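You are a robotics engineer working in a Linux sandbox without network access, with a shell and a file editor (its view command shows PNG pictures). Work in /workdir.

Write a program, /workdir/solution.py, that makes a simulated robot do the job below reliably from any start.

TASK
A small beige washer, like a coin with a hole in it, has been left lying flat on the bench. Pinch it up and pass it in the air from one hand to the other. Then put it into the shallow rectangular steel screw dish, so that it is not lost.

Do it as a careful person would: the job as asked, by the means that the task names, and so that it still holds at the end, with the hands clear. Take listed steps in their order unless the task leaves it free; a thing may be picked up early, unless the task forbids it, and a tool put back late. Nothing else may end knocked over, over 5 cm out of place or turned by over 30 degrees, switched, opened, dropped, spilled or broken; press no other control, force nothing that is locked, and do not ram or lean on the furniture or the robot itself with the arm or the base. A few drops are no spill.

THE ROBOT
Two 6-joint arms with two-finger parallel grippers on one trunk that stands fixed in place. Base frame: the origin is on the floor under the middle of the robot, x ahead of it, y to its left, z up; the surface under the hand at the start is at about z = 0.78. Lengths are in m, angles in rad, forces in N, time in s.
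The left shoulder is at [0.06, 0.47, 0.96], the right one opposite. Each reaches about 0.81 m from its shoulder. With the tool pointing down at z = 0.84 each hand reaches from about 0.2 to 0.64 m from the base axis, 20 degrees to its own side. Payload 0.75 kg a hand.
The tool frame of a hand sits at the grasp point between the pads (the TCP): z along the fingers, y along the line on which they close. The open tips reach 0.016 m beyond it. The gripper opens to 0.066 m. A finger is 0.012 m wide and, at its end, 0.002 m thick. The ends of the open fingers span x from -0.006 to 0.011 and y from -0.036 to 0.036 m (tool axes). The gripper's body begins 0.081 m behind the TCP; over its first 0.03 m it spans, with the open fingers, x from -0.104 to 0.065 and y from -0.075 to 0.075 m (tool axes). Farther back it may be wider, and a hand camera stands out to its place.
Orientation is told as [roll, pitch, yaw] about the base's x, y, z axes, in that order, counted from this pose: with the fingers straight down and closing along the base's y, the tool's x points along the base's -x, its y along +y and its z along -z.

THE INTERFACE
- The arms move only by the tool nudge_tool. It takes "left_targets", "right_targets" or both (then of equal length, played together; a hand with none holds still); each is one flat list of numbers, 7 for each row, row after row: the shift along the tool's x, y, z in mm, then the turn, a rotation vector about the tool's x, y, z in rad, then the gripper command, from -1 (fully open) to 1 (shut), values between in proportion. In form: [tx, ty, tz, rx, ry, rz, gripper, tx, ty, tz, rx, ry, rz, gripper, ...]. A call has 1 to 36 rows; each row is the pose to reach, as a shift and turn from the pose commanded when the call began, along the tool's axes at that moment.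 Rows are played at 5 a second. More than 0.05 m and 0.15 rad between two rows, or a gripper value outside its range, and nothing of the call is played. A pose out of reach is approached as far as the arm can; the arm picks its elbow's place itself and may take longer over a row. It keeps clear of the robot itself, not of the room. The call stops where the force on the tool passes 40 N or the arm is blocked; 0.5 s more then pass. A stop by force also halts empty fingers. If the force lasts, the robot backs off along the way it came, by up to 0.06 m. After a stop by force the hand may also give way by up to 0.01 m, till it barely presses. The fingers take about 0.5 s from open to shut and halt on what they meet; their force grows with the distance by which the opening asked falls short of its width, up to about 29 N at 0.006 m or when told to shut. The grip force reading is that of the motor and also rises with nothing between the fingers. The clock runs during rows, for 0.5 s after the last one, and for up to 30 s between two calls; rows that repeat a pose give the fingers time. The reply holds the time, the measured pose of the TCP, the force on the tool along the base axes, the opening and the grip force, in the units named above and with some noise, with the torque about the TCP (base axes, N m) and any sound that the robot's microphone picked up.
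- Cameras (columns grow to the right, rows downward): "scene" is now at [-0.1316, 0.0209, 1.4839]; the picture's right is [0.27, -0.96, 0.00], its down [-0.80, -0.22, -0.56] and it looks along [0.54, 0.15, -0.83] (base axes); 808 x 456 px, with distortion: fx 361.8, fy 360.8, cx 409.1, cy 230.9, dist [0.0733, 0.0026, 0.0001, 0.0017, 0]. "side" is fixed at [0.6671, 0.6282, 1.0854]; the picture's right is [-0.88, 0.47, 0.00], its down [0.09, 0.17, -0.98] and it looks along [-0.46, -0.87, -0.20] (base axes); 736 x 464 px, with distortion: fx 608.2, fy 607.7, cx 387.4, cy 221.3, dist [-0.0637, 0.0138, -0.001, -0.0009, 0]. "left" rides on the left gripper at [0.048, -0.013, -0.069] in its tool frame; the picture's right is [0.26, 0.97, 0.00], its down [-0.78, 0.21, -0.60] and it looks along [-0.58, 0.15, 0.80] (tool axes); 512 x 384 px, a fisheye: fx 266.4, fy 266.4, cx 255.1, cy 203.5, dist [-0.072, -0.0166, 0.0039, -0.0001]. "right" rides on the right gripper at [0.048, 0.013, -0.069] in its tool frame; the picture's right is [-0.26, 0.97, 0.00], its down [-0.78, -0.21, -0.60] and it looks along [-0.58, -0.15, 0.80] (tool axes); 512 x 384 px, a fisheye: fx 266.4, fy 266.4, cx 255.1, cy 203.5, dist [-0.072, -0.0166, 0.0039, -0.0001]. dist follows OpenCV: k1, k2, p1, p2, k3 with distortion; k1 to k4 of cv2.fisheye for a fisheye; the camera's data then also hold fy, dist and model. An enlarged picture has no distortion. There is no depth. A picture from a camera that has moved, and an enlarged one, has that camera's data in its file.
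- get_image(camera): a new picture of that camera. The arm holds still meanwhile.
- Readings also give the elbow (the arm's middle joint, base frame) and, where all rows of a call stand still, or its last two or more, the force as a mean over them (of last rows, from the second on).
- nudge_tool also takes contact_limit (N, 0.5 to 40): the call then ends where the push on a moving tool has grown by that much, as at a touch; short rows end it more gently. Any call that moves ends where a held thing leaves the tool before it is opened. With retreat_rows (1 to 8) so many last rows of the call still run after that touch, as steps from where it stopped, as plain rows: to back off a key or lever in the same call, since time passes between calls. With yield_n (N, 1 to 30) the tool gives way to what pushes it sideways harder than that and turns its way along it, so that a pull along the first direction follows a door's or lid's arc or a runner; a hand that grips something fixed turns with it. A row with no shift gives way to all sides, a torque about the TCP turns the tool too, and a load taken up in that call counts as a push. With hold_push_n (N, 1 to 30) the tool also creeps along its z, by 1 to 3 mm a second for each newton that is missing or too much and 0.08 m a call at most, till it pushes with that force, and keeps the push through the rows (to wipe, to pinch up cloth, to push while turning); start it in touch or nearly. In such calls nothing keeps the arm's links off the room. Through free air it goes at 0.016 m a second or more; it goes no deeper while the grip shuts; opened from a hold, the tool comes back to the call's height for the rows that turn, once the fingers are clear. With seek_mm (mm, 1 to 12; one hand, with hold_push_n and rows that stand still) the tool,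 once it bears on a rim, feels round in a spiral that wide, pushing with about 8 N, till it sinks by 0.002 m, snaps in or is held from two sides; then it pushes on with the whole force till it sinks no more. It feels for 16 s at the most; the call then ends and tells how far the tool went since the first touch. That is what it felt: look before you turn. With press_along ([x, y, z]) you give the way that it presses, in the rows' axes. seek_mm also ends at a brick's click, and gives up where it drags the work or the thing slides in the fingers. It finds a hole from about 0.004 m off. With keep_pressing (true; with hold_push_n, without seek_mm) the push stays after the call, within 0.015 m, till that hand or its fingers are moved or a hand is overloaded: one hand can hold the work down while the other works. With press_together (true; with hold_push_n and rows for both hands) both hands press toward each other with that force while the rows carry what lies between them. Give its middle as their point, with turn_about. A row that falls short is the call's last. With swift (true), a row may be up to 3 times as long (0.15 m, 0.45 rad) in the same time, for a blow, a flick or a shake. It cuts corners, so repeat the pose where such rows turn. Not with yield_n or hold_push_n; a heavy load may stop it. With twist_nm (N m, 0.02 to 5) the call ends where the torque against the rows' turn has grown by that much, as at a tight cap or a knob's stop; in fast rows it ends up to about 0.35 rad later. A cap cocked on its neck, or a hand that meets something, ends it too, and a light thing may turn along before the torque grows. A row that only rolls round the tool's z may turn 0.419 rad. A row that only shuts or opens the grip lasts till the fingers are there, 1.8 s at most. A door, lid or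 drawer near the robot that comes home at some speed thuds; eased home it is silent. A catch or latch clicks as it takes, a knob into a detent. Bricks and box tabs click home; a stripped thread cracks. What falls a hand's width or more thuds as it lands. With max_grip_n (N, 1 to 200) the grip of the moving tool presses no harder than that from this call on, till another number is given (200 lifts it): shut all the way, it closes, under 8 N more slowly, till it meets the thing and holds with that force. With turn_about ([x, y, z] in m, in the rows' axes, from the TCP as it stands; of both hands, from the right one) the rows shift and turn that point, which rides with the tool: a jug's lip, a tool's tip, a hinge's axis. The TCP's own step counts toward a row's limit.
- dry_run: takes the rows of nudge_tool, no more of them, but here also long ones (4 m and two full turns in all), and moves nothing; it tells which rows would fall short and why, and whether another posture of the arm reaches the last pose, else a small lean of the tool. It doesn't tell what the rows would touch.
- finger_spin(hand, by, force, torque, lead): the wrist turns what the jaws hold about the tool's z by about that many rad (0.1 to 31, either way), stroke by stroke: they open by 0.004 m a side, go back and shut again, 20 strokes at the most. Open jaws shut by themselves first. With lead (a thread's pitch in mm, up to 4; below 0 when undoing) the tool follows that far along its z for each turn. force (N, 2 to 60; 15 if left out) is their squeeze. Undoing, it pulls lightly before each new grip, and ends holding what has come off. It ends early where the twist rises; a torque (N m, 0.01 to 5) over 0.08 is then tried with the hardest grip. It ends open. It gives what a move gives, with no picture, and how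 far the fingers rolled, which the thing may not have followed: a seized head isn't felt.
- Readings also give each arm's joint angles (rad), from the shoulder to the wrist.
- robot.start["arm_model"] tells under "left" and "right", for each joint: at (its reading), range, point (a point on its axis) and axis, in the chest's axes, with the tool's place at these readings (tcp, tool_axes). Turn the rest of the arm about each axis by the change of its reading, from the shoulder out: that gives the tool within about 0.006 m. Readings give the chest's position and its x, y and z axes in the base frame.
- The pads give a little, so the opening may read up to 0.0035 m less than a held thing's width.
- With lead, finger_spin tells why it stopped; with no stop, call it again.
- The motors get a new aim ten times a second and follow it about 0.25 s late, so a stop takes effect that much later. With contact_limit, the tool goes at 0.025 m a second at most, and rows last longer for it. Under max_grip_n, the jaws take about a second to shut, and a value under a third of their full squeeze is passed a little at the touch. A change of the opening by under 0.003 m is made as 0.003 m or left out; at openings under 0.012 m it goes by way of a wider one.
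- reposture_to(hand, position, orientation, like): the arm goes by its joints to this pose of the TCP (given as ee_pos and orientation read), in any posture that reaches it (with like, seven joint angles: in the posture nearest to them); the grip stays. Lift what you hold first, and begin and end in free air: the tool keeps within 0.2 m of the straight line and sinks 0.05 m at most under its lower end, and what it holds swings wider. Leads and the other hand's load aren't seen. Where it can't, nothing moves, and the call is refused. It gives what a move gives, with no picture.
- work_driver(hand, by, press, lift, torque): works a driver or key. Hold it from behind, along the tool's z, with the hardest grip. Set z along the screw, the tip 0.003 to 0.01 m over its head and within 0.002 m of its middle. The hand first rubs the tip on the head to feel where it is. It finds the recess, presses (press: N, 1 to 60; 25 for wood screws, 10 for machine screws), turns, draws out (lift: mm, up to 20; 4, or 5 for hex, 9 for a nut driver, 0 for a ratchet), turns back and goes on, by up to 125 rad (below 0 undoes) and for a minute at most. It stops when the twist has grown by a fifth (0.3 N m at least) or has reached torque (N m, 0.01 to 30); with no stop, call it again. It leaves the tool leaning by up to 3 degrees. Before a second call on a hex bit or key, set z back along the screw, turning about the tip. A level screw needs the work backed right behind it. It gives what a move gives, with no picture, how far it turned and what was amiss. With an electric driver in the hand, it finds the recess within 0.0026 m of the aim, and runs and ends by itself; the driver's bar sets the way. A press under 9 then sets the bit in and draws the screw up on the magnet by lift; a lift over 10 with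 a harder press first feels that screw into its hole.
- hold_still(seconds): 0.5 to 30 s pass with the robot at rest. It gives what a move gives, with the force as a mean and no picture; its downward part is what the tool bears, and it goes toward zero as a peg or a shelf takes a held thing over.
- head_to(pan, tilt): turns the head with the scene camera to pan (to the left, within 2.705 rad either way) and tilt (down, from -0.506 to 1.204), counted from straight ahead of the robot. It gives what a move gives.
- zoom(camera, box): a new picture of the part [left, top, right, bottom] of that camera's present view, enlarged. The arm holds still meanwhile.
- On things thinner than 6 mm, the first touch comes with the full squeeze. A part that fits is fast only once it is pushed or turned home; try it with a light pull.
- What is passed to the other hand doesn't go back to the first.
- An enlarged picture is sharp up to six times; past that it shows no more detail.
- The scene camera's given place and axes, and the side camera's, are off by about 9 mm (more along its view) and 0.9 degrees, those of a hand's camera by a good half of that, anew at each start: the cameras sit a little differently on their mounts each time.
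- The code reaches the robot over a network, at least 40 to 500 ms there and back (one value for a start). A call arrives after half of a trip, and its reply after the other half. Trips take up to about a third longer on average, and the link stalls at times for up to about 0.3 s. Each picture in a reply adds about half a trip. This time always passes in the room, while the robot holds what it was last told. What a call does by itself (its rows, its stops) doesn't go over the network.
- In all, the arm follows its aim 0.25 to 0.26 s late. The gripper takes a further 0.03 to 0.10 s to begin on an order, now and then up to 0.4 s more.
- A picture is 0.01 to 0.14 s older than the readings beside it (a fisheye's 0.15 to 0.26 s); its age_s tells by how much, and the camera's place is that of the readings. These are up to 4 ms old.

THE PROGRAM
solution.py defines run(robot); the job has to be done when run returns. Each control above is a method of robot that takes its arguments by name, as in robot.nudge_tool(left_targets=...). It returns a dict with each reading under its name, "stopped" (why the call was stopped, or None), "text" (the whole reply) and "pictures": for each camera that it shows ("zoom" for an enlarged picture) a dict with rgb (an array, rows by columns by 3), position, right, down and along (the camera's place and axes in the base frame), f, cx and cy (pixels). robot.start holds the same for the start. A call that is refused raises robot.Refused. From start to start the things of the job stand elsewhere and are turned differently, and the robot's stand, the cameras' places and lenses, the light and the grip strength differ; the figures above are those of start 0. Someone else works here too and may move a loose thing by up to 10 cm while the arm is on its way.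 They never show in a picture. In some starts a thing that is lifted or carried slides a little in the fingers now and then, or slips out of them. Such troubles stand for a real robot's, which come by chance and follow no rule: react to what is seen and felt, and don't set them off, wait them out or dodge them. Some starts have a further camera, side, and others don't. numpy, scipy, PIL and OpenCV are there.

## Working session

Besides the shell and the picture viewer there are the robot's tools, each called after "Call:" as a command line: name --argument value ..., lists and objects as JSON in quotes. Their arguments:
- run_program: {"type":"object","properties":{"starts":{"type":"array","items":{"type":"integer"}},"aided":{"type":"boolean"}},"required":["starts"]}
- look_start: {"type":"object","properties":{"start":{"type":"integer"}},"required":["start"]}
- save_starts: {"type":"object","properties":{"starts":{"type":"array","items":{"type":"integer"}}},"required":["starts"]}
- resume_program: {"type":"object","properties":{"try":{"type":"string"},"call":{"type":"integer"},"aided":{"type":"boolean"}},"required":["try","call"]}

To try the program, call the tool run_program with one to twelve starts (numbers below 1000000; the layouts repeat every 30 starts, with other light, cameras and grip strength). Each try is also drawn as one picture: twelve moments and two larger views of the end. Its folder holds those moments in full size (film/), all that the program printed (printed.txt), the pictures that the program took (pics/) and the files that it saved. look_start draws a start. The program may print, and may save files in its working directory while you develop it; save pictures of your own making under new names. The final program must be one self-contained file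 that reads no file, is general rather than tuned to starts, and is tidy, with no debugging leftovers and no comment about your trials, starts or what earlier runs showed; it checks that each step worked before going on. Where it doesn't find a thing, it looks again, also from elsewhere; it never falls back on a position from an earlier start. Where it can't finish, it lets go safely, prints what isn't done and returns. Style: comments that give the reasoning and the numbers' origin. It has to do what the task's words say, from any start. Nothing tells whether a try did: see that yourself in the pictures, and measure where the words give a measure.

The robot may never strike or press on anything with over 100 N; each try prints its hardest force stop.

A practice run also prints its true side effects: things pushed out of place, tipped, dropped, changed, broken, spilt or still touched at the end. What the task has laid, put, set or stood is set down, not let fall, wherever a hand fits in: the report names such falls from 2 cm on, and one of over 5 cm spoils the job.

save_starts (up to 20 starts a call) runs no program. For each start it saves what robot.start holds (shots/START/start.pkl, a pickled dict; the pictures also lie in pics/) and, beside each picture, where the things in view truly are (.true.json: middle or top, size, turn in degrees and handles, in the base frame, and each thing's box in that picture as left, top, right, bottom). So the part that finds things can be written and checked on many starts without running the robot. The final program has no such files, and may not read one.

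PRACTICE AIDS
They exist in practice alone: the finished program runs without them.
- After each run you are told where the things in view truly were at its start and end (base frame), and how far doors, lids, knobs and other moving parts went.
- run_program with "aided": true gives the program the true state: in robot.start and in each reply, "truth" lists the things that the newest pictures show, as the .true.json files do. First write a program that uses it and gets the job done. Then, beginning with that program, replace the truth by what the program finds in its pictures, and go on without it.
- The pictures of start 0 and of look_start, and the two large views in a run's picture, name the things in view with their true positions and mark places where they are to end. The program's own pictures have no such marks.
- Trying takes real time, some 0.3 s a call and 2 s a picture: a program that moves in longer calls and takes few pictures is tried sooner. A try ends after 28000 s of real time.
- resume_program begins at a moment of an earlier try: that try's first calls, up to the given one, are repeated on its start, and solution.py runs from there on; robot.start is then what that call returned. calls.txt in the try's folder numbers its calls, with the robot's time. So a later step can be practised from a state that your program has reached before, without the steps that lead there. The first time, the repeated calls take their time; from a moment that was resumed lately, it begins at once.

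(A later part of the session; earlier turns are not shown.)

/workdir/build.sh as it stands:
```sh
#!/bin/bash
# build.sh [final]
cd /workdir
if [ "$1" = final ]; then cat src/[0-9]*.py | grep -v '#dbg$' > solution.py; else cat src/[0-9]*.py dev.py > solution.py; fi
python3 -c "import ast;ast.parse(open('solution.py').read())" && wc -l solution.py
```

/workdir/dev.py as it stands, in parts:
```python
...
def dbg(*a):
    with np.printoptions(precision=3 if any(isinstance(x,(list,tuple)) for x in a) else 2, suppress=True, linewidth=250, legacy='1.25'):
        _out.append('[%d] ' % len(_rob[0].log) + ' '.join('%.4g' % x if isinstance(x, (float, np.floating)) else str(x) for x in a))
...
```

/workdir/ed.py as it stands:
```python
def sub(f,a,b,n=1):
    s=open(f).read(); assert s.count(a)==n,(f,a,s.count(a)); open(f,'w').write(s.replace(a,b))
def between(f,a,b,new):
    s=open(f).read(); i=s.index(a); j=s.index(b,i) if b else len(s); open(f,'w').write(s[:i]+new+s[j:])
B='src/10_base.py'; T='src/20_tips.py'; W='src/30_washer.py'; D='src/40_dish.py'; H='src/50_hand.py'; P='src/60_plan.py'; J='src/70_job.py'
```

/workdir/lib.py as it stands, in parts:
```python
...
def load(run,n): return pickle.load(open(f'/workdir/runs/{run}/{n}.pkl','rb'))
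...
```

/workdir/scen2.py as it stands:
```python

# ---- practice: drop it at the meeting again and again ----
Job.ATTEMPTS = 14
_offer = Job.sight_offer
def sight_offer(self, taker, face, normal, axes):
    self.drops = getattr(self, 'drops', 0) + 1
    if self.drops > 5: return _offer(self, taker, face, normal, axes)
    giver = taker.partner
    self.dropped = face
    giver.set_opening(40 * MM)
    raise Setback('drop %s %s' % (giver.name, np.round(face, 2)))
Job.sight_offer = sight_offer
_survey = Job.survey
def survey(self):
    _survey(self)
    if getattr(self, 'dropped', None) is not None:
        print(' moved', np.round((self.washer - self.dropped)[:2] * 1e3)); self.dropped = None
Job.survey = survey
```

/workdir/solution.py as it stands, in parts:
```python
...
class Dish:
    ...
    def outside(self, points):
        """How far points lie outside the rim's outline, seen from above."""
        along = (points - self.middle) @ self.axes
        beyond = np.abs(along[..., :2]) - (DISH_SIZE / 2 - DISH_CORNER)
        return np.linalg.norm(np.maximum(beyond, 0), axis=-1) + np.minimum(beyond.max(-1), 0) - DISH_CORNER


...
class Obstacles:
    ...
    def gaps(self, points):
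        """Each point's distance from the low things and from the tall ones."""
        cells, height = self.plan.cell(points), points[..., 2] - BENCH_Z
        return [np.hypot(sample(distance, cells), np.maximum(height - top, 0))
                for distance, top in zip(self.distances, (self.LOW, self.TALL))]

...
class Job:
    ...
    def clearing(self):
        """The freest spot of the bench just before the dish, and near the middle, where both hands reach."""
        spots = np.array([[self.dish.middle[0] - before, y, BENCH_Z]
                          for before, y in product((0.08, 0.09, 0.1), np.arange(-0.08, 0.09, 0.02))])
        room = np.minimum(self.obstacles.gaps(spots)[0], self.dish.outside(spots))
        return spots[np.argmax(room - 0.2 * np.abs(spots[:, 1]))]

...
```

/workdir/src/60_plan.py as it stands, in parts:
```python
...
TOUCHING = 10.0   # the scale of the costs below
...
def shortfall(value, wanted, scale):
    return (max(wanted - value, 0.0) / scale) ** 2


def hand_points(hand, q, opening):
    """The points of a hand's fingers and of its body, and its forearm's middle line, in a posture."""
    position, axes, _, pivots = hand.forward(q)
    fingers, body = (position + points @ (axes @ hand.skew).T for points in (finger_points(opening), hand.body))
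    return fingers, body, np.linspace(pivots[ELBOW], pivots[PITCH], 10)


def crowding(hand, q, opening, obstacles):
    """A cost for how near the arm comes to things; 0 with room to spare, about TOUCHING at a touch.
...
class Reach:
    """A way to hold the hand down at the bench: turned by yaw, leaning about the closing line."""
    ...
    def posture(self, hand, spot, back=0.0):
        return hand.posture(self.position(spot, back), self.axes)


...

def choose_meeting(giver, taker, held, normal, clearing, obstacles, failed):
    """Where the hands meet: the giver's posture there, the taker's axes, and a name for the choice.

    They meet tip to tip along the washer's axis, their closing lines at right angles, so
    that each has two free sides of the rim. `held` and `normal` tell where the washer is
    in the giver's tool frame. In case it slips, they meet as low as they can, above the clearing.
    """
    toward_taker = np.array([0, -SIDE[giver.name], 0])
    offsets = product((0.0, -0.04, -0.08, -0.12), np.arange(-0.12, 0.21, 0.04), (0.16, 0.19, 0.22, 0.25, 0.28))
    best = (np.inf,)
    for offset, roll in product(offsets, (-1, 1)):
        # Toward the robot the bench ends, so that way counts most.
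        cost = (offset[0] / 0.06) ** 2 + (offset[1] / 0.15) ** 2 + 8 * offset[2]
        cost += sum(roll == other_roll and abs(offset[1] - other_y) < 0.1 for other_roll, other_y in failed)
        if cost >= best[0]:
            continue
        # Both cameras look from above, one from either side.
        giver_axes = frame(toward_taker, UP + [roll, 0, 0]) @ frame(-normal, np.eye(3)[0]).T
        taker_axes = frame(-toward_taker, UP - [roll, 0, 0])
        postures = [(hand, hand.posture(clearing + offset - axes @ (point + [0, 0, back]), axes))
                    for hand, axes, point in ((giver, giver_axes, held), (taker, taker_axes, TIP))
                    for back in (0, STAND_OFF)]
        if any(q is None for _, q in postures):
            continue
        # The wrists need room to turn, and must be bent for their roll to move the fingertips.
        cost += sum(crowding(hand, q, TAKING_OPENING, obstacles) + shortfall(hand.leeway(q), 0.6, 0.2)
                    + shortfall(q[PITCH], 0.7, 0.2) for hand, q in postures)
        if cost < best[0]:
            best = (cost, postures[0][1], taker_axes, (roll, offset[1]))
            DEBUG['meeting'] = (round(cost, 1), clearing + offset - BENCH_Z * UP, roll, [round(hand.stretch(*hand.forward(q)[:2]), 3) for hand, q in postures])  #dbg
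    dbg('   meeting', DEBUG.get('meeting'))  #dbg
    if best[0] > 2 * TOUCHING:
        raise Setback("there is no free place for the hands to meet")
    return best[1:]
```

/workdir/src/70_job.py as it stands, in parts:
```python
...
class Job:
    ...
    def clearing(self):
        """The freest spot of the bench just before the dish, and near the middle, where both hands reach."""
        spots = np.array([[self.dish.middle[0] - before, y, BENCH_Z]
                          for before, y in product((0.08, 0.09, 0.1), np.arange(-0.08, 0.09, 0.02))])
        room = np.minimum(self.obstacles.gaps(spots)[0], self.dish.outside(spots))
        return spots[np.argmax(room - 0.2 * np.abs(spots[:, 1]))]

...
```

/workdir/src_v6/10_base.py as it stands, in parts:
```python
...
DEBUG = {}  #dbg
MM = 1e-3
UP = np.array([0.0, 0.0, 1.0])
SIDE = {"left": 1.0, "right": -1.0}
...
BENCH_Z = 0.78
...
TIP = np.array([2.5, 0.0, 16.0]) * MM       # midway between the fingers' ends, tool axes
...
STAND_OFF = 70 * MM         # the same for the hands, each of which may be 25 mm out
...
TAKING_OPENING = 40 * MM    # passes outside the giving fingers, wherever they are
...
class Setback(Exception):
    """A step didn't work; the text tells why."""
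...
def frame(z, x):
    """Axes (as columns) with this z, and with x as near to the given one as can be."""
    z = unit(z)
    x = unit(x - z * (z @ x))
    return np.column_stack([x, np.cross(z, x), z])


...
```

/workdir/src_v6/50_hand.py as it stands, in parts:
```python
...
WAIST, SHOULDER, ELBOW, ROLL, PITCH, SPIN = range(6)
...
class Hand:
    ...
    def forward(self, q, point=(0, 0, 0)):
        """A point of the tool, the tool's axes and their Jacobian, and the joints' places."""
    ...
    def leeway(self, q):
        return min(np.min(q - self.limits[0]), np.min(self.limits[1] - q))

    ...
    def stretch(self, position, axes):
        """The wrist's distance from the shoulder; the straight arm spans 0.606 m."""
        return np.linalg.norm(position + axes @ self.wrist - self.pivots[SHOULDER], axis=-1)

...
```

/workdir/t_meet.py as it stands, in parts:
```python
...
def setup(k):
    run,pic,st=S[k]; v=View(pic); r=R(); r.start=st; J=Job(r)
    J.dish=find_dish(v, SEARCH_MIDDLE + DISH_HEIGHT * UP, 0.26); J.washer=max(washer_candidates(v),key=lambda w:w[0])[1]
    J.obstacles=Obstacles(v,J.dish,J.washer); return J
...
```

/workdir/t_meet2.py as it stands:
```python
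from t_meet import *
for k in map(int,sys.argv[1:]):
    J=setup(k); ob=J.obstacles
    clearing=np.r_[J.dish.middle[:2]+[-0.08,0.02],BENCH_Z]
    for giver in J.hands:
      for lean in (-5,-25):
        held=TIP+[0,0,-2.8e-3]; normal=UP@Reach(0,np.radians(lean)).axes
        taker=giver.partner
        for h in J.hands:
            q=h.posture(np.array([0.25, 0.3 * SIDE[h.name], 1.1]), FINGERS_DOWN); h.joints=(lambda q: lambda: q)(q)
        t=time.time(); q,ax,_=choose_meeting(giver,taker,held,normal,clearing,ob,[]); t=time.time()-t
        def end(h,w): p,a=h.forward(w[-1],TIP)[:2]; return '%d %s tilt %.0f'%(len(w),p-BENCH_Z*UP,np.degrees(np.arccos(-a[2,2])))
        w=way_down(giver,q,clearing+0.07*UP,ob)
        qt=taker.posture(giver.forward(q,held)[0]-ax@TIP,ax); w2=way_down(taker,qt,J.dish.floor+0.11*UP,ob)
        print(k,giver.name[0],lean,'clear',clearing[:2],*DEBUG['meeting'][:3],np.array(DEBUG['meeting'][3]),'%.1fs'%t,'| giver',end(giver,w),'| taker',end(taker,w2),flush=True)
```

Call:
run_program --starts '[0,12,8]'

```text
start 0: the program ran to its end; ended at 734 s after 314 calls; force stops 0; side effects: floor washer was dropped, not set down; picture: runs/022_start0/film.png
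truly, at the start (base frame, m): washer middle [0.36, 0.011, 0.781], turned 112.0 degrees; screw dish top [0.49, 0.0, 0.783], turned -90.0 degrees; fan rotor middle [0.397, -0.26, 0.885], turned to -0.0 degrees (shut 0.0, open 360.0); scorched fuse middle [0.321, -0.13, 0.783], turned -60.0 degrees; battery middle [0.3, -0.062, 0.787], turned 5.0 degrees; fume fan switch middle [0.359, -0.215, 0.802], turned to -12.0 degrees (shut -12.0, open 12.0); fume fan middle [0.4, -0.26, 0.867], turned -90.0 degrees; battery middle [0.3, 0.012, 0.787], turned -10.0 degrees; black test lead middle [0.349, 0.189, 0.789]; screw dish middle [0.49, 0.0, 0.787], turned -90.0 degrees; red test lead middle [0.317, 0.319, 0.793]; bench power supply switch middle [0.564, -0.224, 0.814], turned to -12.0 degrees (shut -12.0, open 12.0); black meter plug middle [0.338, 0.358, 0.812], turned -84.0 degrees; red meter plug middle [0.351, 0.359, 0.812], turned -84.0 degrees; fume fan plug middle [0.44, -0.403, 0.88], turned 180.0 degrees; voltage dial middle [0.556, -0.278, 0.813], turned to 0.0 degrees (shut 0.0, open 270.0)
truly, at the end (base frame, m): washer middle [0.45, 0.099, 0.789], turned 178.0 degrees; screw dish top [0.49, 0.0, 0.783], turned -90.0 degrees; fan rotor middle [0.397, -0.26, 0.885], turned to -0.0 degrees (shut 0.0, open 360.0); fume fan plug middle [0.44, -0.403, 0.88], turned 180.0 degrees; fume fan middle [0.4, -0.26, 0.867], turned -90.0 degrees; black meter plug middle [0.338, 0.358, 0.812], turned -84.0 degrees; red meter plug middle [0.351, 0.359, 0.812], turned -84.0 degrees; red test lead middle [0.317, 0.319, 0.793]; fume fan switch middle [0.359, -0.215, 0.802], turned to -12.0 degrees (shut -12.0, open 12.0); multimeter dial middle [0.381, 0.388, 0.81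], turned to 0.0 degrees (shut 0.0, open 324.0); red test probe middle [0.391, 0.435, 0.81], turned -91.0 degrees; black test lead middle [0.349, 0.189, 0.789]; multimeter middle [0.386, 0.389, 0.794], turned -84.0 degrees; plastic chip middle [0.317, 0.436, 0.781], turned -90.0 degrees; fume fan cord middle [0.429, -0.37, 0.802]; scorched fuse middle [0.321, -0.13, 0.783], turned -60.0 degrees
truly, parts that move: fan rotor turns from 0 (shut) to 360 (open) degrees: -0 at the start, -0 to -0 on the way, -0 at the end; fume fan switch turns from -12 (shut) to 12 (open) degrees: -12 at the start, -12 to -12 on the way, -12 at the end; bench power supply switch turns from -12 (shut) to 12 (open) degrees: -12 at the start, -12 to -12 on the way, -12 at the end; voltage dial turns from 0 (shut) to 270 (open) degrees: 0 at the start, 0 to 0 on the way, 0 at the end; multimeter dial turns from 0 (shut) to 324 (open) degrees: 0 at the start, 0 to 0 on the way, 0 at the end; lighter lever slides from 0 (shut) to 3 (open) mm: -0 at the start, -0 to -0 on the way, -0 at the end; temperature dial turns from 0 (shut) to 270 (open) degrees: 0 at the start, 0 to 0 on the way, 0 at the end; soldering station switch turns from -12 (shut) to 12 (open) degrees: -12 at the start, -12 to -12 on the way, -12 at the end
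Setback: drop left [0.38 0.1  1.06].
 moved [-18. -94.]
Setback: drop left [0.38 0.1  1.06].
 moved [65. -1.]
Setback: the washer is no longer where it was.
Setback: the washer is no longer where it was.
Setback: the washer is no longer where it was.
Setback: no hand can get at the washer.
Setback: the washer is no longer where it was.
Setback: no hand can get at the washer.
Setback: no hand can get at the washer.
Setback: the washer is no longer where it was.
Setback: the washer is no longer where it was.
Setback: the washer is no longer where it was.
Setback: the washer is no longer where it was.
Setback: the washer is no longer where it was.
Not done: the washer wasn't passed from hand to hand.

start 12: the program ran to its end; ended at 737 s after 302 calls; force stops 0; side effects: floor washer was dropped, not set down; picture: runs/022_start12/film.png
truly, at the start (base frame, m): washer middle [0.31, -0.192, 0.781], turned 170.0 degrees; screw dish top [0.44, -0.05, 0.783], turned -90.0 degrees; fume fan plug middle [0.39, -0.453, 0.88], turned 180.0 degrees; fan rotor middle [0.347, -0.31, 0.885], turned to -0.0 degrees (shut 0.0, open 360.0); black test lead middle [0.299, 0.139, 0.789]; fume fan middle [0.35, -0.31, 0.867], turned -90.0 degrees; battery middle [0.25, -0.038, 0.787], turned -10.0 degrees; screw dish middle [0.44, -0.05, 0.787], turned -90.0 degrees; fume fan cord middle [0.379, -0.42, 0.802]; voltage dial middle [0.506, -0.328, 0.813], turned to 0.0 degrees (shut 0.0, open 270.0); bench power supply plug middle [0.62, -0.453, 0.88], turned 180.0 degrees; black test probe middle [0.461, 0.21, 0.785], turned -148.0 degrees; battery middle [0.25, -0.112, 0.787], turned 5.0 degrees; bench power supply middle [0.572, -0.31, 0.835],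 turned -90.0 degrees; bench power supply switch middle [0.514, -0.274, 0.814], turned to -12.0 degrees (shut -12.0, open 12.0); pliers middle [0.557, 0.085, 0.788], turned -98.0 degrees
truly, at the end (base frame, m): washer middle [0.349, 0.129, 0.789], turned 1.0 degrees; screw dish top [0.44, -0.05, 0.783], turned -90.0 degrees; fan rotor middle [0.347, -0.31, 0.885], turned to -0.0 degrees (shut 0.0, open 360.0); fume fan middle [0.35, -0.31, 0.867], turned -90.0 degrees; black meter plug middle [0.288, 0.308, 0.812], turned -84.0 degrees; red meter plug middle [0.301, 0.309, 0.812], turned -84.0 degrees; fume fan plug middle [0.39, -0.453, 0.88], turned 180.0 degrees; multimeter dial middle [0.331, 0.338, 0.81], turned to 0.0 degrees (shut 0.0, open 324.0); fume fan switch middle [0.309, -0.265, 0.802], turned to -12.0 degrees (shut -12.0, open 12.0); red test lead middle [0.267, 0.269, 0.793]; red test probe middle [0.341, 0.385, 0.81], turned -91.0 degrees; multimeter middle [0.336, 0.339, 0.794], turned -84.0 degrees; plastic chip middle [0.267, 0.386, 0.781], turned -90.0 degrees; scorched fuse middle [0.271, -0.18, 0.783], turned -60.0 degrees; fume fan cord middle [0.379, -0.42, 0.802]; black test lead middle [0.299, 0.139, 0.789]
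truly, parts that move: fan rotor turns from 0 (shut) to 360 (open) degrees: -0 at the start, -0 to -0 on the way, -0 at the end; voltage dial turns from 0 (shut) to 270 (open) degrees: 0 at the start, 0 to 0 on the way, 0 at the end; bench power supply switch turns from -12 (shut) to 12 (open) degrees: -12 at the start, -12 to -12 on the way, -12 at the end; multimeter dial turns from 0 (shut) to 324 (open) degrees: 0 at the start, 0 to 0 on the way, 0 at the end; fume fan switch turns from -12 (shut) to 12 (open) degrees: -12 at the start, -12 to -12 on the way, -12 at the end; lighter lever slides from 0 (shut) to 3 (open) mm: -0 at the start, -0 to -0 on the way, -0 at the end; soldering station switch turns from -12 (shut) to 12 (open) degrees: -12 at the start, -12 to -12 on the way, -12 at the end; temperature dial turns from 0 (shut) to 270 (open) degrees: 0 at the start, 0 to 0 on the way, 0 at the end
Setback: drop right [0.36 0.12 1.06].
 moved [149. 186.]
Setback: the washer is no longer where it was.
Setback: the washer is no longer where it was.
Setback: no hand can get at the washer.
Setback: the washer is no longer where it was.
Setback: the washer is no longer where it was.
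Setback: the washer is no longer where it was.
Setback: the washer is no longer where it was.
Setback: the washer is no longer where it was.
Setback: the washer is no longer where it was.
Setback: no hand can get at the washer.
Setback: the washer is no longer where it was.
Setback: no hand can get at the washer.
Setback: no hand can get at the washer.
Not done: the washer wasn't passed from hand to hand.

start 8: the program ran to its end; ended at 757 s after 291 calls; force stops 0; side effects: floor washer was dropped, not set down; picture: runs/022_start8/film.png
truly, at the start (base frame, m): washer middle [0.398, 0.063, 0.781], turned -97.0 degrees; screw dish top [0.49, 0.05, 0.783], turned -90.0 degrees; fan rotor middle [0.397, -0.21, 0.885], turned to -0.0 degrees (shut 0.0, open 360.0); fume fan middle [0.4, -0.21, 0.867], turned -90.0 degrees; fume fan switch middle [0.359, -0.165, 0.802], turned to -12.0 degrees (shut -12.0, open 12.0); black test lead middle [0.349, 0.239, 0.789]; scorched fuse middle [0.321, -0.08, 0.783], turned -60.0 degrees; battery middle [0.3, 0.062, 0.787], turned -10.0 degrees; battery middle [0.3, -0.012, 0.787], turned 5.0 degrees; screw dish middle [0.49, 0.05, 0.787], turned -90.0 degrees; red test lead middle [0.317, 0.369, 0.793]; fume fan plug middle [0.44, -0.353, 0.88], turned -180.0 degrees; bench power supply switch middle [0.564, -0.174, 0.814], turned to -12.0 degrees (shut -12.0, open 12.0); black meter plug middle [0.338, 0.408, 0.812], turned -84.0 degrees; red meter plug middle [0.351, 0.409, 0.812], turned -84.0 degrees; black test probe middle [0.511, 0.31, 0.785], turned -148.0 degrees
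truly, at the end (base frame, m): washer middle [0.409, 0.059, 0.789], turned 6.0 degrees; screw dish top [0.49, 0.05, 0.783], turned -90.0 degrees; fan rotor middle [0.397, -0.21, 0.885], turned to -0.0 degrees (shut 0.0, open 360.0); fume fan plug middle [0.44, -0.353, 0.88], turned -180.0 degrees; black meter plug middle [0.338, 0.408, 0.812], turned -84.0 degrees; fume fan middle [0.4, -0.21, 0.867], turned -90.0 degrees; red meter plug middle [0.351, 0.409, 0.812], turned -84.0 degrees; red test lead middle [0.317, 0.369, 0.793]; black test lead middle [0.349, 0.239, 0.789]; fume fan switch middle [0.359, -0.165, 0.802], turned to -12.0 degrees (shut -12.0, open 12.0); multimeter dial middle [0.381, 0.438, 0.81], turned to 0.0 degrees (shut 0.0, open 324.0); fume fan cord middle [0.429, -0.32, 0.802]; multimeter middle [0.386, 0.439, 0.794], turned -84.0 degrees; red test probe middle [0.391, 0.485, 0.81], turned -91.0 degrees; fork terminal middle [0.46, 0.342, 0.785], turned -90.0 degrees; scorched fuse middle [0.321, -0.08, 0.783], turned -60.0 degrees
truly, parts that move: fan rotor turns from 0 (shut) to 360 (open) degrees: -0 at the start, -0 to -0 on the way, -0 at the end; fume fan switch turns from -12 (shut) to 12 (open) degrees: -12 at the start, -12 to -12 on the way, -12 at the end; bench power supply switch turns from -12 (shut) to 12 (open) degrees: -12 at the start, -12 to -12 on the way, -12 at the end; voltage dial turns from 0 (shut) to 270 (open) degrees: 0 at the start, 0 to 0 on the way, 0 at the end; multimeter dial turns from 0 (shut) to 324 (open) degrees: 0 at the start, 0 to 0 on the way, 0 at the end; lighter lever slides from 0 (shut) to 3 (open) mm: -0 at the start, -0 to -0 on the way, -0 at the end; soldering station switch turns from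 -12 (shut) to 12 (open) degrees: -12 at the start, -12 to -12 on the way, -12 at the end; temperature dial turns from 0 (shut) to 270 (open) degrees: 0 at the start, 0 to 0 on the way, 0 at the end
Setback: the right arm didn't finish its move (stopped in row 15 (right hand): the held thing left the tool; the commanded pose is now the measured one).
Setback: the right arm didn't finish its move (stopped in row 12 (right hand): the held thing left the tool; the commanded pose is now the measured one).
Setback: drop right [0.4  0.06 1.06].
 moved [  7. -16.]
Setback: the washer is no longer where it was.
Setback: the washer is no longer where it was.
Setback: the washer is no longer where it was.
Setback: the washer is no longer where it was.
Setback: no hand can get at the washer.
Setback: the washer is no longer where it was.
Setback: the washer is no longer where it was.
Setback: the washer is no longer where it was.
Setback: the washer is no longer where it was.
Setback: no hand can get at the washer.
Setback: the washer is no longer where it was.
Not done: the washer wasn't passed from hand to hand.
```

```bash
cd /workdir; cat > t_meet3.py <<'E'
from t_meet import *
J=setup(int(sys.argv[1])); ob=J.obstacles; cl=J.clearing(); print(cl)
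for lean in (-5,-25):
  held=TIP+[0,0,-2.8e-3]; normal=UP@Reach(0,np.radians(lean)).axes
  for giver in J.hands:
    taker=giver.partner
    for slope in (-20,20,30):
        s=np.radians(slope)
        toward=np.array([0,np.cos(s),-np.sin(s)])*-SIDE[giver.name]
        out=[]
        for height in (0.16,0.2,0.24,0.28):
            best=(99,0,0,0,None,None)
            for dx,y,roll in product((0,-0.04),np.arange(-0.08,0.21,0.04),(-1,1)):
                place=cl+[dx,y,height]
                ga=frame(toward,UP+[roll,0,0])@frame(-normal,np.eye(3)[0]).T; ta=frame(-toward,UP-[roll,0,0])
                ps=[(h,h.posture(place-a@(p+[0,0,b]),a)) for h,a,p in((giver,ga,held),(taker,ta,TIP)) for b in(0,STAND_OFF)]
                if any(q is None for _,q in ps): continue
                c=[sum(crowding(h,q,TAKING_OPENING,ob) for h,q in ps),sum(shortfall(h.leeway(q),0.6,0.2) for h,q in ps),sum(shortfall(q[PITCH],0.7,0.2) for h,q in ps)]
                if sum(c)<best[0]-0.1: best=(sum(c),dx,y,roll,np.round(c,1),[q[3:] for h,q in ps if h.name=='left'][-1])
            out.append('h%.2f %.2f y%.2f r%d %s'%(height,*best[1:5]))
        print(lean,giver.name[0],'slope',slope,' | '.join(out),best[5],flush=True)
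E
python3 t_meet3.py 0
```

```text
[ 0.38 -0.02  0.78]
-5 l slope -20 h0.16 -0.04 y0.20 r-1 [20.3  8.8  0. ] | h0.20 -0.04 y0.20 r1 [0.2 5.4 0. ] | h0.24 -0.04 y0.20 r-1 [0.  2.7 0. ] | h0.28 -0.04 y0.20 r-1 [0.  1.2 0. ] [1.23 1.29 0.49]
-5 l slope 20 h0.16 0.00 y0.16 r-1 [8.9 1.5 0.2] | h0.20 0.00 y0.12 r-1 [0.  0.3 0. ] | h0.24 0.00 y0.04 r-1 [0. 0. 0.] | h0.28 0.00 y-0.08 r-1 [0. 0. 0.] [ 2.4   1.24 -0.25]
-5 l slope 30 h0.16 0.00 y0.08 r-1 [60.4  3.3  0.1] | h0.20 -0.04 y0.08 r-1 [4.3 2.9 0.2] | h0.24 0.00 y0.00 r-1 [0.  0.3 0. ] | h0.28 0.00 y0.00 r1 [0. 0. 0.] [2.27 1.63 1.39]
-5 r slope -20 h0.16 -0.04 y0.20 r-1 [9.2 6.5 0. ] | h0.20 -0.04 y0.20 r-1 [0.  3.6 0. ] | h0.24 -0.04 y0.20 r-1 [0.  1.7 0. ] | h0.28 -0.04 y0.20 r-1 [0.  0.8 0. ] [1.27 1.38 2.05]
-5 r slope 20 h0.16 -0.04 y0.16 r1 [20.2  3.3  0.1] | h0.20 -0.04 y0.08 r1 [0.  0.8 0. ] | h0.24 0.00 y0.04 r-1 [0. 0. 0.] | h0.28 0.00 y-0.04 r-1 [0. 0. 0.] [2.31 1.42 1.38]
-5 r slope 30 h0.16 0.00 y0.00 r0 None | h0.20 0.00 y0.04 r1 [16.7  2.5  0. ] | h0.24 0.00 y0.00 r-1 [0.  0.9 0. ] | h0.28 0.00 y0.00 r-1 [0.  0.2 0. ] [2.37 1.68 1.34]
-25 l slope -20 h0.16 -0.04 y0.20 r1 [20.4  9.   0. ] | h0.20 -0.04 y0.20 r1 [0.2 5.4 0. ] | h0.24 -0.04 y0.20 r1 [0.  2.9 0. ] | h0.28 -0.04 y0.20 r-1 [0.  1.2 0. ] [0.85 0.91 0.98]
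-25 l slope 20 h0.16 0.00 y0.16 r-1 [0.  0.4 0.2] | h0.20 0.00 y0.12 r-1 [0. 0. 0.] | h0.24 0.00 y0.08 r-1 [0. 0. 0.] | h0.28 0.00 y-0.04 r1 [0. 0. 0.] [1.72 1.36 1.85]
-25 l slope 30 h0.16 0.00 y0.08 r-1 [3.7 0.6 0.1] | h0.20 0.00 y0.08 r-1 [0.  0.5 0. ] | h0.24 0.00 y0.04 r1 [0.  0.1 0. ] | h0.28 0.00 y0.00 r1 [0. 0. 0.] [1.85 1.55 1.68]
-25 r slope -20 h0.16 0.00 y0.20 r-1 [0.  6.3 0. ] | h0.20 -0.04 y0.20 r1 [0.4 4.9 0. ] | h0.24 -0.04 y0.16 r1 [1.2 1.  0. ] | h0.28 -0.04 y0.12 r1 [0.4 0.  0. ] [1.34 1.14 0.49]
-25 r slope 20 h0.16 0.00 y0.08 r1 [20.2  1.9  0. ] | h0.20 -0.04 y0.04 r1 [0.1 0.5 0. ] | h0.24 -0.04 y-0.04 r1 [0. 0. 0.] | h0.28 -0.04 y-0.08 r1 [0.  0.1 0. ] [ 2.42  1.36 -0.32]
-25 r slope 30 h0.16 0.00 y0.00 r0 None | h0.20 0.00 y0.08 r-1 [16.7  3.4  1.5] | h0.24 0.00 y0.00 r-1 [0.  0.9 0.7] | h0.28 0.00 y0.00 r-1 [0.  0.2 0. ] [2.37 1.68 1.34]
```

```bash
cd /workdir; python3 - <<'E'
import json,glob
seen={}
for f in glob.glob('shots/0/pics/*.true.json'):
    for t in json.load(open(f))['things']: seen[t['name']+str(t.get('centre') or t.get('top'))]=t
for k,t in seen.items():
    c=t.get('centre') or t.get('top')
    if c[1]>0.1 and c[0]<0.65: print(t['name'],c,t.get('size'),'top %.0f'%((c[2]+(t.get('size') or [0,0,0])[2]/2-0.78)*1e3))
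E
```

```text
black test lead [0.349, 0.189, 0.789] None top 9
red test lead [0.317, 0.319, 0.793] None top 13
black meter plug [0.338, 0.358, 0.812] [0.018, 0.008, 0.026] top 45
red meter plug [0.351, 0.359, 0.812] [0.018, 0.008, 0.026] top 45
```

View /workdir/start0/pics/000_side.png

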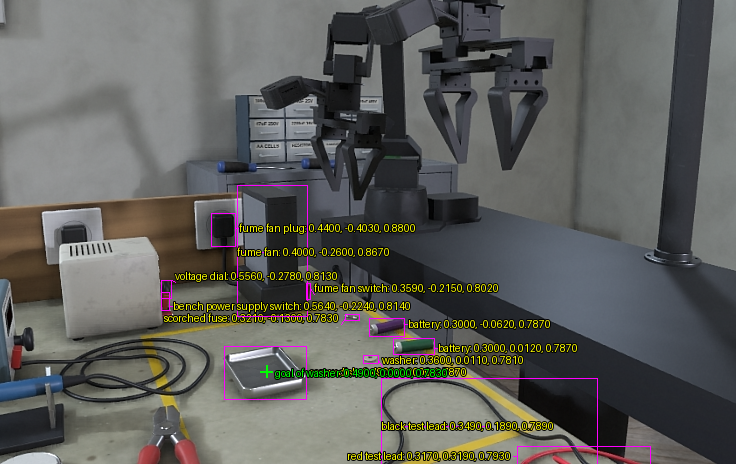

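```bash
cd /workdir; python3 - <<'E'
from ed import *
between(P,'def choose_meeting(',None,'''def choose_meeting(giver, taker, held, normal, clearing, obstacles, failed):
    """Where the hands meet: the giver's posture there, the taker's axes, and a name for the choice.

    They meet tip to tip along the washer's axis, their closing lines at right angles, so
    that each has two free sides of the rim. `held` and `normal` tell where the washer is
    in the giver's tool frame. In case it slips, they meet above the clearing, as low as they can.
    """
    offsets = product((0.0, -0.04, -0.08), np.arange(-0.12, 0.21, 0.04), np.arange(0.2, 0.31, 0.02))
    best = (np.inf,)
    # The axis slopes by over twice the 9.5 degrees up to which the washer could land standing on its rim.
    for offset, slope, roll in product(offsets, (-0.4, 0.4), (-1, 1)):
        # Toward the robot the bench ends, so that way counts most.
        cost = (offset[0] / 0.06) ** 2 + (offset[1] / 0.15) ** 2 + 8 * offset[2]
        cost += sum(roll == other_roll and abs(offset[1] - other_y) < 0.1 for other_roll, other_y in failed)
        if cost >= best[0]:
            continue
        # Both cameras look from above, one from either side.
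        toward_taker = np.array([0, -SIDE[giver.name], slope])
        giver_axes = frame(toward_taker, UP + [roll, 0, 0]) @ frame(-normal, np.eye(3)[0]).T
        taker_axes = frame(-toward_taker, UP - [roll, 0, 0])
        postures = [(hand, hand.posture(clearing + offset - axes @ (point + [0, 0, back]), axes))
                    for hand, axes, point in ((giver, giver_axes, held), (taker, taker_axes, TIP))
                    for back in (0, STAND_OFF)]
        if any(q is None for _, q in postures):
            continue
        for hand, q in postures:
            # The wrists reach beyond the head's view, where meter plugs stand 45 mm high.
            lowest = hand_points(hand, q, TAKING_OPENING)[1][:, 2].min() - BENCH_Z
            cost += crowding(hand, q, TAKING_OPENING, obstacles) + shortfall(lowest, 85 * MM, 15 * MM)
            # They need room to turn, and must be bent for their roll to move the fingertips.
            cost += shortfall(hand.leeway(q), 0.6, 0.2) + shortfall(q[PITCH], 0.7, 0.2)
        if cost < best[0]:
            best = (cost, postures[0][1], taker_axes, (roll, offset[1]))
            DEBUG['meeting'] = (round(cost, 1), clearing + offset - BENCH_Z * UP, (roll, slope), [round(hand.stretch(*hand.forward(q)[:2]), 3) for hand, q in postures])  #dbg
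    dbg('   meeting', DEBUG.get('meeting'))  #dbg
    if best[0] > 2 * TOUCHING:
        raise Setback("there is no free place for the hands to meet")
    return best[1:]
''')
sub('t_meet2.py',"clearing=np.r_[J.dish.middle[:2]+[-0.08,0.02],BENCH_Z]","clearing=J.clearing()")
sub('t_meet2.py',"np.arccos(-a[2,2])","np.arccos(min(1,-a[2,2]))")
sub('t_meet2.py',"J.dish.floor+0.11*UP","clearing+0.11*UP")
E
python3 t_meet2.py 0 4 8 10 12
```

```text
0 l -5 clear [ 0.38 -0.02] 2.1 [ 0.38 -0.02  0.26] (-1, 0.4) [0.42 0.38 0.44 0.41] 1.1s | giver 7 [ 0.38 -0.02  0.07] tilt 18 | taker 7 [ 0.38 -0.02  0.11] tilt 34
0 l -25 clear [ 0.38 -0.02] 2.1 [0.38 0.06 0.22] (-1, 0.4) [0.33 0.28 0.47 0.44] 1.3s | giver 7 [ 0.38 -0.01  0.1 ] tilt 0 | taker 7 [ 0.38 -0.02  0.11] tilt 34
0 r -5 clear [ 0.38 -0.02] 2.1 [ 0.38 -0.02  0.26] (-1, -0.4) [0.44 0.41 0.43 0.39] 1.1s | giver 7 [ 0.38 -0.02  0.07] tilt 0 | taker 7 [ 0.38 -0.02  0.11] tilt 37
0 r -25 clear [ 0.38 -0.02] 2.7 [ 0.38 -0.06  0.3 ] (-1, -0.4) [0.44 0.42 0.46 0.42] 2.5s | giver 7 [ 0.38 -0.02  0.07] tilt 0 | taker 7 [ 0.38 -0.02  0.11] tilt 37
4 l -5 clear [ 0.44 -0.02] 2.5 [ 0.44 -0.06  0.3 ] (-1, 0.4) [0.49 0.45 0.47 0.46] 2.0s | giver 7 [ 0.44 -0.02  0.07] tilt 18 | taker 7 [ 0.44 -0.02  0.11] tilt 34
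4 l -25 clear [ 0.44 -0.02] 2.2 [ 0.44 -0.06  0.26] (-1, 0.4) [0.46 0.39 0.46 0.44] 1.4s | giver 7 [ 0.44 -0.02  0.07] tilt 16 | taker 7 [ 0.44 -0.02  0.11] tilt 34
4 r -5 clear [ 0.44 -0.02] 2.7 [ 0.44 -0.06  0.3 ] (-1, -0.4) [0.47 0.46 0.5  0.46] 2.5s | giver 7 [ 0.44 -0.02  0.07] tilt 11 | taker 7 [ 0.44 -0.02  0.11] tilt 37
4 r -25 clear [ 0.44 -0.02] 2.5 [0.44 0.06 0.26] (-1, 0.4) [0.46 0.4  0.46 0.44] 2.0s | giver 7 [ 0.44 -0.02  0.07] tilt 16 | taker 7 [ 0.44 -0.02  0.11] tilt 34
8 l -5 clear [ 0.39 -0.02] 2.2 [ 0.39 -0.02  0.28] (-1, 0.4) [0.43 0.39 0.45 0.43] 1.3s | giver 7 [ 0.39 -0.02  0.07] tilt 18 | taker 3 [ 0.39 -0.02  0.22] tilt 45
8 l -25 clear [ 0.39 -0.02] 2.2 [ 0.39 -0.02  0.28] (1, 0.4) [0.5  0.48 0.45 0.43] 1.7s | giver 7 [ 0.39 -0.02  0.07] tilt 16 | taker 7 [ 0.39 -0.02  0.11] tilt 0
8 r -5 clear [ 0.39 -0.02] 2.2 [0.39 0.02 0.26] (1, -0.4) [0.48 0.47 0.42 0.38] 1.4s | giver 3 [0.39 0.01 0.2 ] tilt 43 | taker 7 [ 0.39 -0.02  0.11] tilt 19
8 r -25 clear [ 0.39 -0.02] 2.7 [ 0.39 -0.06  0.3 ] (-1, -0.4) [0.44 0.43 0.47 0.42] 2.3s | giver 7 [ 0.39 -0.03  0.11] tilt 0 | taker 7 [ 0.39 -0.02  0.11] tilt 37
10 l -5 clear [ 0.47 -0.06] 2.5 [0.47 0.02 0.26] (-1, 0.4) [0.47 0.44 0.53 0.5 ] 2.2s | giver 7 [ 0.47 -0.06  0.07] tilt 36 | taker 4 [ 0.47 -0.02  0.18] tilt 34
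10 l -25 clear [ 0.47 -0.06] 2.2 [ 0.47 -0.06  0.28] (-1, 0.4) [0.49 0.43 0.49 0.48] 2.2s | giver 7 [ 0.47 -0.06  0.07] tilt 31 | taker 4 [ 0.47 -0.06  0.19] tilt 34
10 r -5 clear [ 0.47 -0.06] 2.7 [0.47 0.02 0.28] (-1, -0.4) [0.53 0.51 0.48 0.45] 2.6s | giver 5 [ 0.47 -0.02  0.17] tilt 22 | taker 7 [ 0.47 -0.06  0.11] tilt 56
10 r -25 clear [ 0.47 -0.06] 2.7 [0.47 0.02 0.28] (-1, -0.4) [0.53 0.51 0.48 0.45] 2.9s | giver 5 [ 0.47 -0.03  0.14] tilt 18 | taker 7 [ 0.47 -0.06  0.11] tilt 56
12 l -5 clear [ 0.33 -0.02] 2.1 [ 0.33 -0.02  0.26] (-1, 0.4) [0.39 0.34 0.4  0.37] 1.4s | giver 7 [ 0.33 -0.02  0.07] tilt 0 | taker 7 [ 0.33 -0.02  0.11] tilt 34
12 l -25 clear [ 0.33 -0.02] 2.2 [ 0.33 -0.06  0.26] (1, 0.4) [0.47 0.45 0.38 0.36] 1.2s | giver 7 [ 0.33 -0.02  0.07] tilt 16 | taker 7 [ 0.33 -0.02  0.11] tilt 0
12 r -5 clear [ 0.33 -0.02] 2.1 [ 0.33 -0.02  0.26] (1, -0.4) [0.42 0.4  0.4  0.35] 1.1s | giver 7 [ 0.33 -0.02  0.07] tilt 32 | taker 7 [ 0.33 -0.02  0.11] tilt 0
12 r -25 clear [ 0.33 -0.02] 2.5 [ 0.33 -0.1   0.26] (1, -0.4) [0.45 0.46 0.46 0.41] 2.7s | giver 7 [ 0.33 -0.02  0.07] tilt 26 | taker 7 [ 0.33 -0.02  0.11] tilt 0
```

```bash
cd /workdir; python3 - <<'E'
from ed import *
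sub(J,'''        room = np.minimum(self.obstacles.gaps(spots)[0], self.dish.outside(spots))
''','''        low, tall = self.obstacles.gaps(spots)
        room = np.min([low, self.dish.outside(spots), 0.3 * tall], 0)   # no hand gets close to a tall thing
''')
sub('scen2.py','Job.ATTEMPTS = 14','Job.ATTEMPTS = 9')
E
python3 - <<'E'
from t_meet import *
for k in range(0,30,2): J=setup(k); print(k,J.clearing()[:2],J.clearing()[:2]-J.dish.middle[:2],end='; ')
E
./build.sh; cat scen2.py >> solution.py
```

```text
0 [0.38 0.  ] [-0.1  0. ]; 2 [0.38 0.  ] [-0.1   0.02]; 4 [ 0.44 -0.02] [-0.1   0.04]; 6 [0.37 0.  ] [-0.1  0. ]; 8 [0.38 0.08] [-0.1   0.02]; 10 [0.46 0.04] [-0.09 -0.01]; 12 [ 0.33 -0.02] [-0.1   0.02]; 14 [0.37 0.06] [-0.1   0.02]; 16 [0.38 0.04] [-0.1  -0.01]; 18 [ 0.39 -0.02] [-0.1   0.03]; 20 [0.39 0.  ] [-0.1   0.01]; 22 [0.4 0. ] [-0.1  -0.01]; 24 [0.38 0.  ] [-0.1   0.02]; 26 [0.37 0.  ] [-0.1   0.01]; 28 [ 0.39 -0.02] [-0.1   0.04]; 1449 solution.py
```

Call:
run_program --starts '[0,12,8]'

```text
start 0: the program ran to its end; ended at 443 s after 182 calls; force stops 0; side effects: floor washer was dropped, not set down; picture: runs/023_start0/film.png
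truly, at the start (base frame, m): washer middle [0.36, 0.011, 0.781], turned 112.0 degrees; screw dish top [0.49, 0.0, 0.783], turned -90.0 degrees; fan rotor middle [0.397, -0.26, 0.885], turned to -0.0 degrees (shut 0.0, open 360.0); scorched fuse middle [0.321, -0.13, 0.783], turned -60.0 degrees; battery middle [0.3, -0.062, 0.787], turned 5.0 degrees; fume fan switch middle [0.359, -0.215, 0.802], turned to -12.0 degrees (shut -12.0, open 12.0); fume fan middle [0.4, -0.26, 0.867], turned -90.0 degrees; battery middle [0.3, 0.012, 0.787], turned -10.0 degrees; black test lead middle [0.349, 0.189, 0.789]; screw dish middle [0.49, 0.0, 0.787], turned -90.0 degrees; red test lead middle [0.317, 0.319, 0.793]; bench power supply switch middle [0.564, -0.224, 0.814], turned to -12.0 degrees (shut -12.0, open 12.0); black meter plug middle [0.338, 0.358, 0.812], turned -84.0 degrees; red meter plug middle [0.351, 0.359, 0.812], turned -84.0 degrees; fume fan plug middle [0.44, -0.403, 0.88], turned 180.0 degrees; voltage dial middle [0.556, -0.278, 0.813], turned to 0.0 degrees (shut 0.0, open 270.0)
truly, at the end (base frame, m): washer middle [0.409, -0.032, 0.789], turned -168.0 degrees; screw dish top [0.49, 0.0, 0.783], turned -90.0 degrees; fan rotor middle [0.397, -0.26, 0.885], turned to -0.0 degrees (shut 0.0, open 360.0); fume fan plug middle [0.44, -0.403, 0.88], turned 180.0 degrees; fume fan middle [0.4, -0.26, 0.867], turned -90.0 degrees; black meter plug middle [0.338, 0.358, 0.812], turned -84.0 degrees; red meter plug middle [0.351, 0.359, 0.812], turned -84.0 degrees; red test lead middle [0.317, 0.319, 0.793]; fume fan switch middle [0.359, -0.215, 0.802], turned to -12.0 degrees (shut -12.0, open 12.0); multimeter dial middle [0.381, 0.388, 0.81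], turned to 0.0 degrees (shut 0.0, open 324.0); red test probe middle [0.391, 0.435, 0.81], turned -91.0 degrees; black test lead middle [0.349, 0.189, 0.789]; multimeter middle [0.386, 0.389, 0.794], turned -84.0 degrees; fume fan cord middle [0.429, -0.37, 0.802]; scorched fuse middle [0.321, -0.13, 0.783], turned -60.0 degrees; fork terminal middle [0.46, 0.292, 0.785], turned -90.0 degrees
truly, parts that move: fan rotor turns from 0 (shut) to 360 (open) degrees: -0 at the start, -0 to -0 on the way, -0 at the end; fume fan switch turns from -12 (shut) to 12 (open) degrees: -12 at the start, -12 to -12 on the way, -12 at the end; bench power supply switch turns from -12 (shut) to 12 (open) degrees: -12 at the start, -12 to -12 on the way, -12 at the end; voltage dial turns from 0 (shut) to 270 (open) degrees: 0 at the start, 0 to 0 on the way, 0 at the end; multimeter dial turns from 0 (shut) to 324 (open) degrees: 0 at the start, 0 to 0 on the way, 0 at the end; lighter lever slides from 0 (shut) to 3 (open) mm: -0 at the start, -0 to -0 on the way, -0 at the end; temperature dial turns from 0 (shut) to 270 (open) degrees: 0 at the start, 0 to 0 on the way, 0 at the end
Setback: drop left [ 0.38 -0.04  1.04].
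 moved [24. 10.]
Setback: the washer is no longer where it was.
Setback: the washer is no longer where it was.
Setback: no hand can get at the washer.
Setback: no hand can get at the washer.
Setback: no hand can get at the washer.
Setback: the washer is no longer where it was.
Setback: no hand can get at the washer.
Setback: the washer is no longer where it was.
Not done: the washer wasn't passed from hand to hand.

start 12: the program ran to its end; ended at 494 s after 205 calls; force stops 0; side effects: floor washer was dropped, not set down; picture: runs/023_start12/film.png
truly, at the start (base frame, m): washer middle [0.31, -0.192, 0.781], turned 170.0 degrees; screw dish top [0.44, -0.05, 0.783], turned -90.0 degrees; fume fan plug middle [0.39, -0.453, 0.88], turned 180.0 degrees; fan rotor middle [0.347, -0.31, 0.885], turned to -0.0 degrees (shut 0.0, open 360.0); black test lead middle [0.299, 0.139, 0.789]; fume fan middle [0.35, -0.31, 0.867], turned -90.0 degrees; battery middle [0.25, -0.038, 0.787], turned -10.0 degrees; screw dish middle [0.44, -0.05, 0.787], turned -90.0 degrees; fume fan cord middle [0.379, -0.42, 0.802]; voltage dial middle [0.506, -0.328, 0.813], turned to 0.0 degrees (shut 0.0, open 270.0); bench power supply plug middle [0.62, -0.453, 0.88], turned 180.0 degrees; black test probe middle [0.461, 0.21, 0.785], turned -148.0 degrees; battery middle [0.25, -0.112, 0.787], turned 5.0 degrees; bench power supply middle [0.572, -0.31, 0.835], turned -90.0 degrees; bench power supply switch middle [0.514, -0.274, 0.814], turned to -12.0 degrees (shut -12.0, open 12.0); pliers middle [0.557, 0.085, 0.788], turned -98.0 degrees
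truly, at the end (base frame, m): washer middle [0.381, 0.007, 0.789], turned 24.0 degrees; screw dish top [0.44, -0.05, 0.783], turned -90.0 degrees; fan rotor middle [0.347, -0.31, 0.885], turned to -0.0 degrees (shut 0.0, open 360.0); fume fan middle [0.35, -0.31, 0.867], turned -90.0 degrees; black meter plug middle [0.288, 0.308, 0.812], turned -84.0 degrees; red meter plug middle [0.301, 0.309, 0.812], turned -84.0 degrees; fume fan plug middle [0.39, -0.453, 0.88], turned 180.0 degrees; multimeter dial middle [0.331, 0.338, 0.81], turned to 0.0 degrees (shut 0.0, open 324.0); fume fan switch middle [0.309, -0.265, 0.802], turned to -12.0 degrees (shut -12.0, open 12.0); red test lead middle [0.267, 0.269, 0.793]; red test probe middle [0.341, 0.385, 0.81], turned -91.0 degrees; multimeter middle [0.336, 0.339, 0.794], turned -84.0 degrees; plastic chip middle [0.267, 0.386, 0.781], turned -90.0 degrees; scorched fuse middle [0.271, -0.18, 0.783], turned -60.0 degrees; fume fan cord middle [0.379, -0.42, 0.802]; black test lead middle [0.299, 0.139, 0.789]
truly, parts that move: fan rotor turns from 0 (shut) to 360 (open) degrees: -0 at the start, -0 to -0 on the way, -0 at the end; voltage dial turns from 0 (shut) to 270 (open) degrees: 0 at the start, 0 to 0 on the way, 0 at the end; bench power supply switch turns from -12 (shut) to 12 (open) degrees: -12 at the start, -12 to -12 on the way, -12 at the end; multimeter dial turns from 0 (shut) to 324 (open) degrees: 0 at the start, 0 to 0 on the way, 0 at the end; fume fan switch turns from -12 (shut) to 12 (open) degrees: -12 at the start, -12 to -12 on the way, -12 at the end; lighter lever slides from 0 (shut) to 3 (open) mm: -0 at the start, -0 to -0 on the way, -0 at the end; soldering station switch turns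 from -12 (shut) to 12 (open) degrees: -12 at the start, -12 to -12 on the way, -12 at the end; temperature dial turns from 0 (shut) to 270 (open) degrees: 0 at the start, 0 to 0 on the way, 0 at the end
Setback: drop right [0.36 0.   1.06].
 moved [ 5. 63.]
Setback: drop left [ 0.36 -0.    1.04].
 moved [197.  16.]
Setback: the washer is no longer where it was.
Setback: no hand can get at the washer.
Setback: the washer is no longer where it was.
Setback: the washer is no longer where it was.
Setback: the washer is no longer where it was.
Setback: no hand can get at the washer.
Setback: the washer is no longer where it was.
Not done: the washer wasn't passed from hand to hand.

start 8: the program ran to its end; ended at 483 s after 190 calls; force stops 0; side effects: floor washer was dropped, not set down; picture: runs/023_start8/film.png
truly, at the start (base frame, m): washer middle [0.398, 0.063, 0.781], turned -97.0 degrees; screw dish top [0.49, 0.05, 0.783], turned -90.0 degrees; fan rotor middle [0.397, -0.21, 0.885], turned to -0.0 degrees (shut 0.0, open 360.0); fume fan middle [0.4, -0.21, 0.867], turned -90.0 degrees; fume fan switch middle [0.359, -0.165, 0.802], turned to -12.0 degrees (shut -12.0, open 12.0); black test lead middle [0.349, 0.239, 0.789]; scorched fuse middle [0.321, -0.08, 0.783], turned -60.0 degrees; battery middle [0.3, 0.062, 0.787], turned -10.0 degrees; battery middle [0.3, -0.012, 0.787], turned 5.0 degrees; screw dish middle [0.49, 0.05, 0.787], turned -90.0 degrees; red test lead middle [0.317, 0.369, 0.793]; fume fan plug middle [0.44, -0.353, 0.88], turned -180.0 degrees; bench power supply switch middle [0.564, -0.174, 0.814], turned to -12.0 degrees (shut -12.0, open 12.0); black meter plug middle [0.338, 0.408, 0.812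], turned -84.0 degrees; red meter plug middle [0.351, 0.409, 0.812], turned -84.0 degrees; black test probe middle [0.511, 0.31, 0.785], turned -148.0 degrees
truly, at the end (base frame, m): washer middle [0.413, 0.073, 0.789], turned -98.0 degrees; screw dish top [0.49, 0.05, 0.783], turned -90.0 degrees; fan rotor middle [0.397, -0.21, 0.885], turned to -0.0 degrees (shut 0.0, open 360.0); fume fan plug middle [0.44, -0.353, 0.88], turned -180.0 degrees; fume fan middle [0.4, -0.21, 0.867], turned -90.0 degrees; black meter plug middle [0.338, 0.408, 0.812], turned -84.0 degrees; red meter plug middle [0.351, 0.409, 0.812], turned -84.0 degrees; red test lead middle [0.317, 0.369, 0.793]; black test lead middle [0.349, 0.239, 0.789]; fume fan switch middle [0.359, -0.165, 0.802], turned to -12.0 degrees (shut -12.0, open 12.0); multimeter dial middle [0.381, 0.438, 0.81], turned to 0.0 degrees (shut 0.0, open 324.0); fume fan cord middle [0.429, -0.32, 0.802]; multimeter middle [0.386, 0.439, 0.794], turned -84.0 degrees; red test probe middle [0.391, 0.485, 0.81], turned -91.0 degrees; fork terminal middle [0.46, 0.342, 0.785], turned -90.0 degrees; scorched fuse middle [0.321, -0.08, 0.783], turned -60.0 degrees
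truly, parts that move: fan rotor turns from 0 (shut) to 360 (open) degrees: -0 at the start, -0 to -0 on the way, -0 at the end; fume fan switch turns from -12 (shut) to 12 (open) degrees: -12 at the start, -12 to -12 on the way, -12 at the end; bench power supply switch turns from -12 (shut) to 12 (open) degrees: -12 at the start, -12 to -12 on the way, -12 at the end; voltage dial turns from 0 (shut) to 270 (open) degrees: 0 at the start, 0 to 0 on the way, 0 at the end; multimeter dial turns from 0 (shut) to 324 (open) degrees: 0 at the start, 0 to 0 on the way, 0 at the end; lighter lever slides from 0 (shut) to 3 (open) mm: -0 at the start, -0 to -0 on the way, -0 at the end; soldering station switch turns from -12 (shut) to 12 (open) degrees: -12 at the start, -12 to -12 on the way, -12 at the end; temperature dial turns from 0 (shut) to 270 (open) degrees: 0 at the start, 0 to 0 on the way, 0 at the end
Setback: the right arm didn't finish its move (stopped in row 15 (right hand): the held thing left the tool; the commanded pose is now the measured one).
Setback: the washer is no longer where it was.
Setback: drop right [0.39 0.02 1.03].
 moved [12. 32.]
Setback: the right arm didn't finish its move (stopped in row 21 (right hand): the held thing left the tool; the commanded pose is now the measured one).
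Setback: the washer is no longer where it was.
Setback: no hand can get at the washer.
Setback: the washer is no longer where it was.
Setback: no hand can get at the washer.
Setback: the washer is no longer where it was.
Not done: the washer wasn't passed from hand to hand.
```

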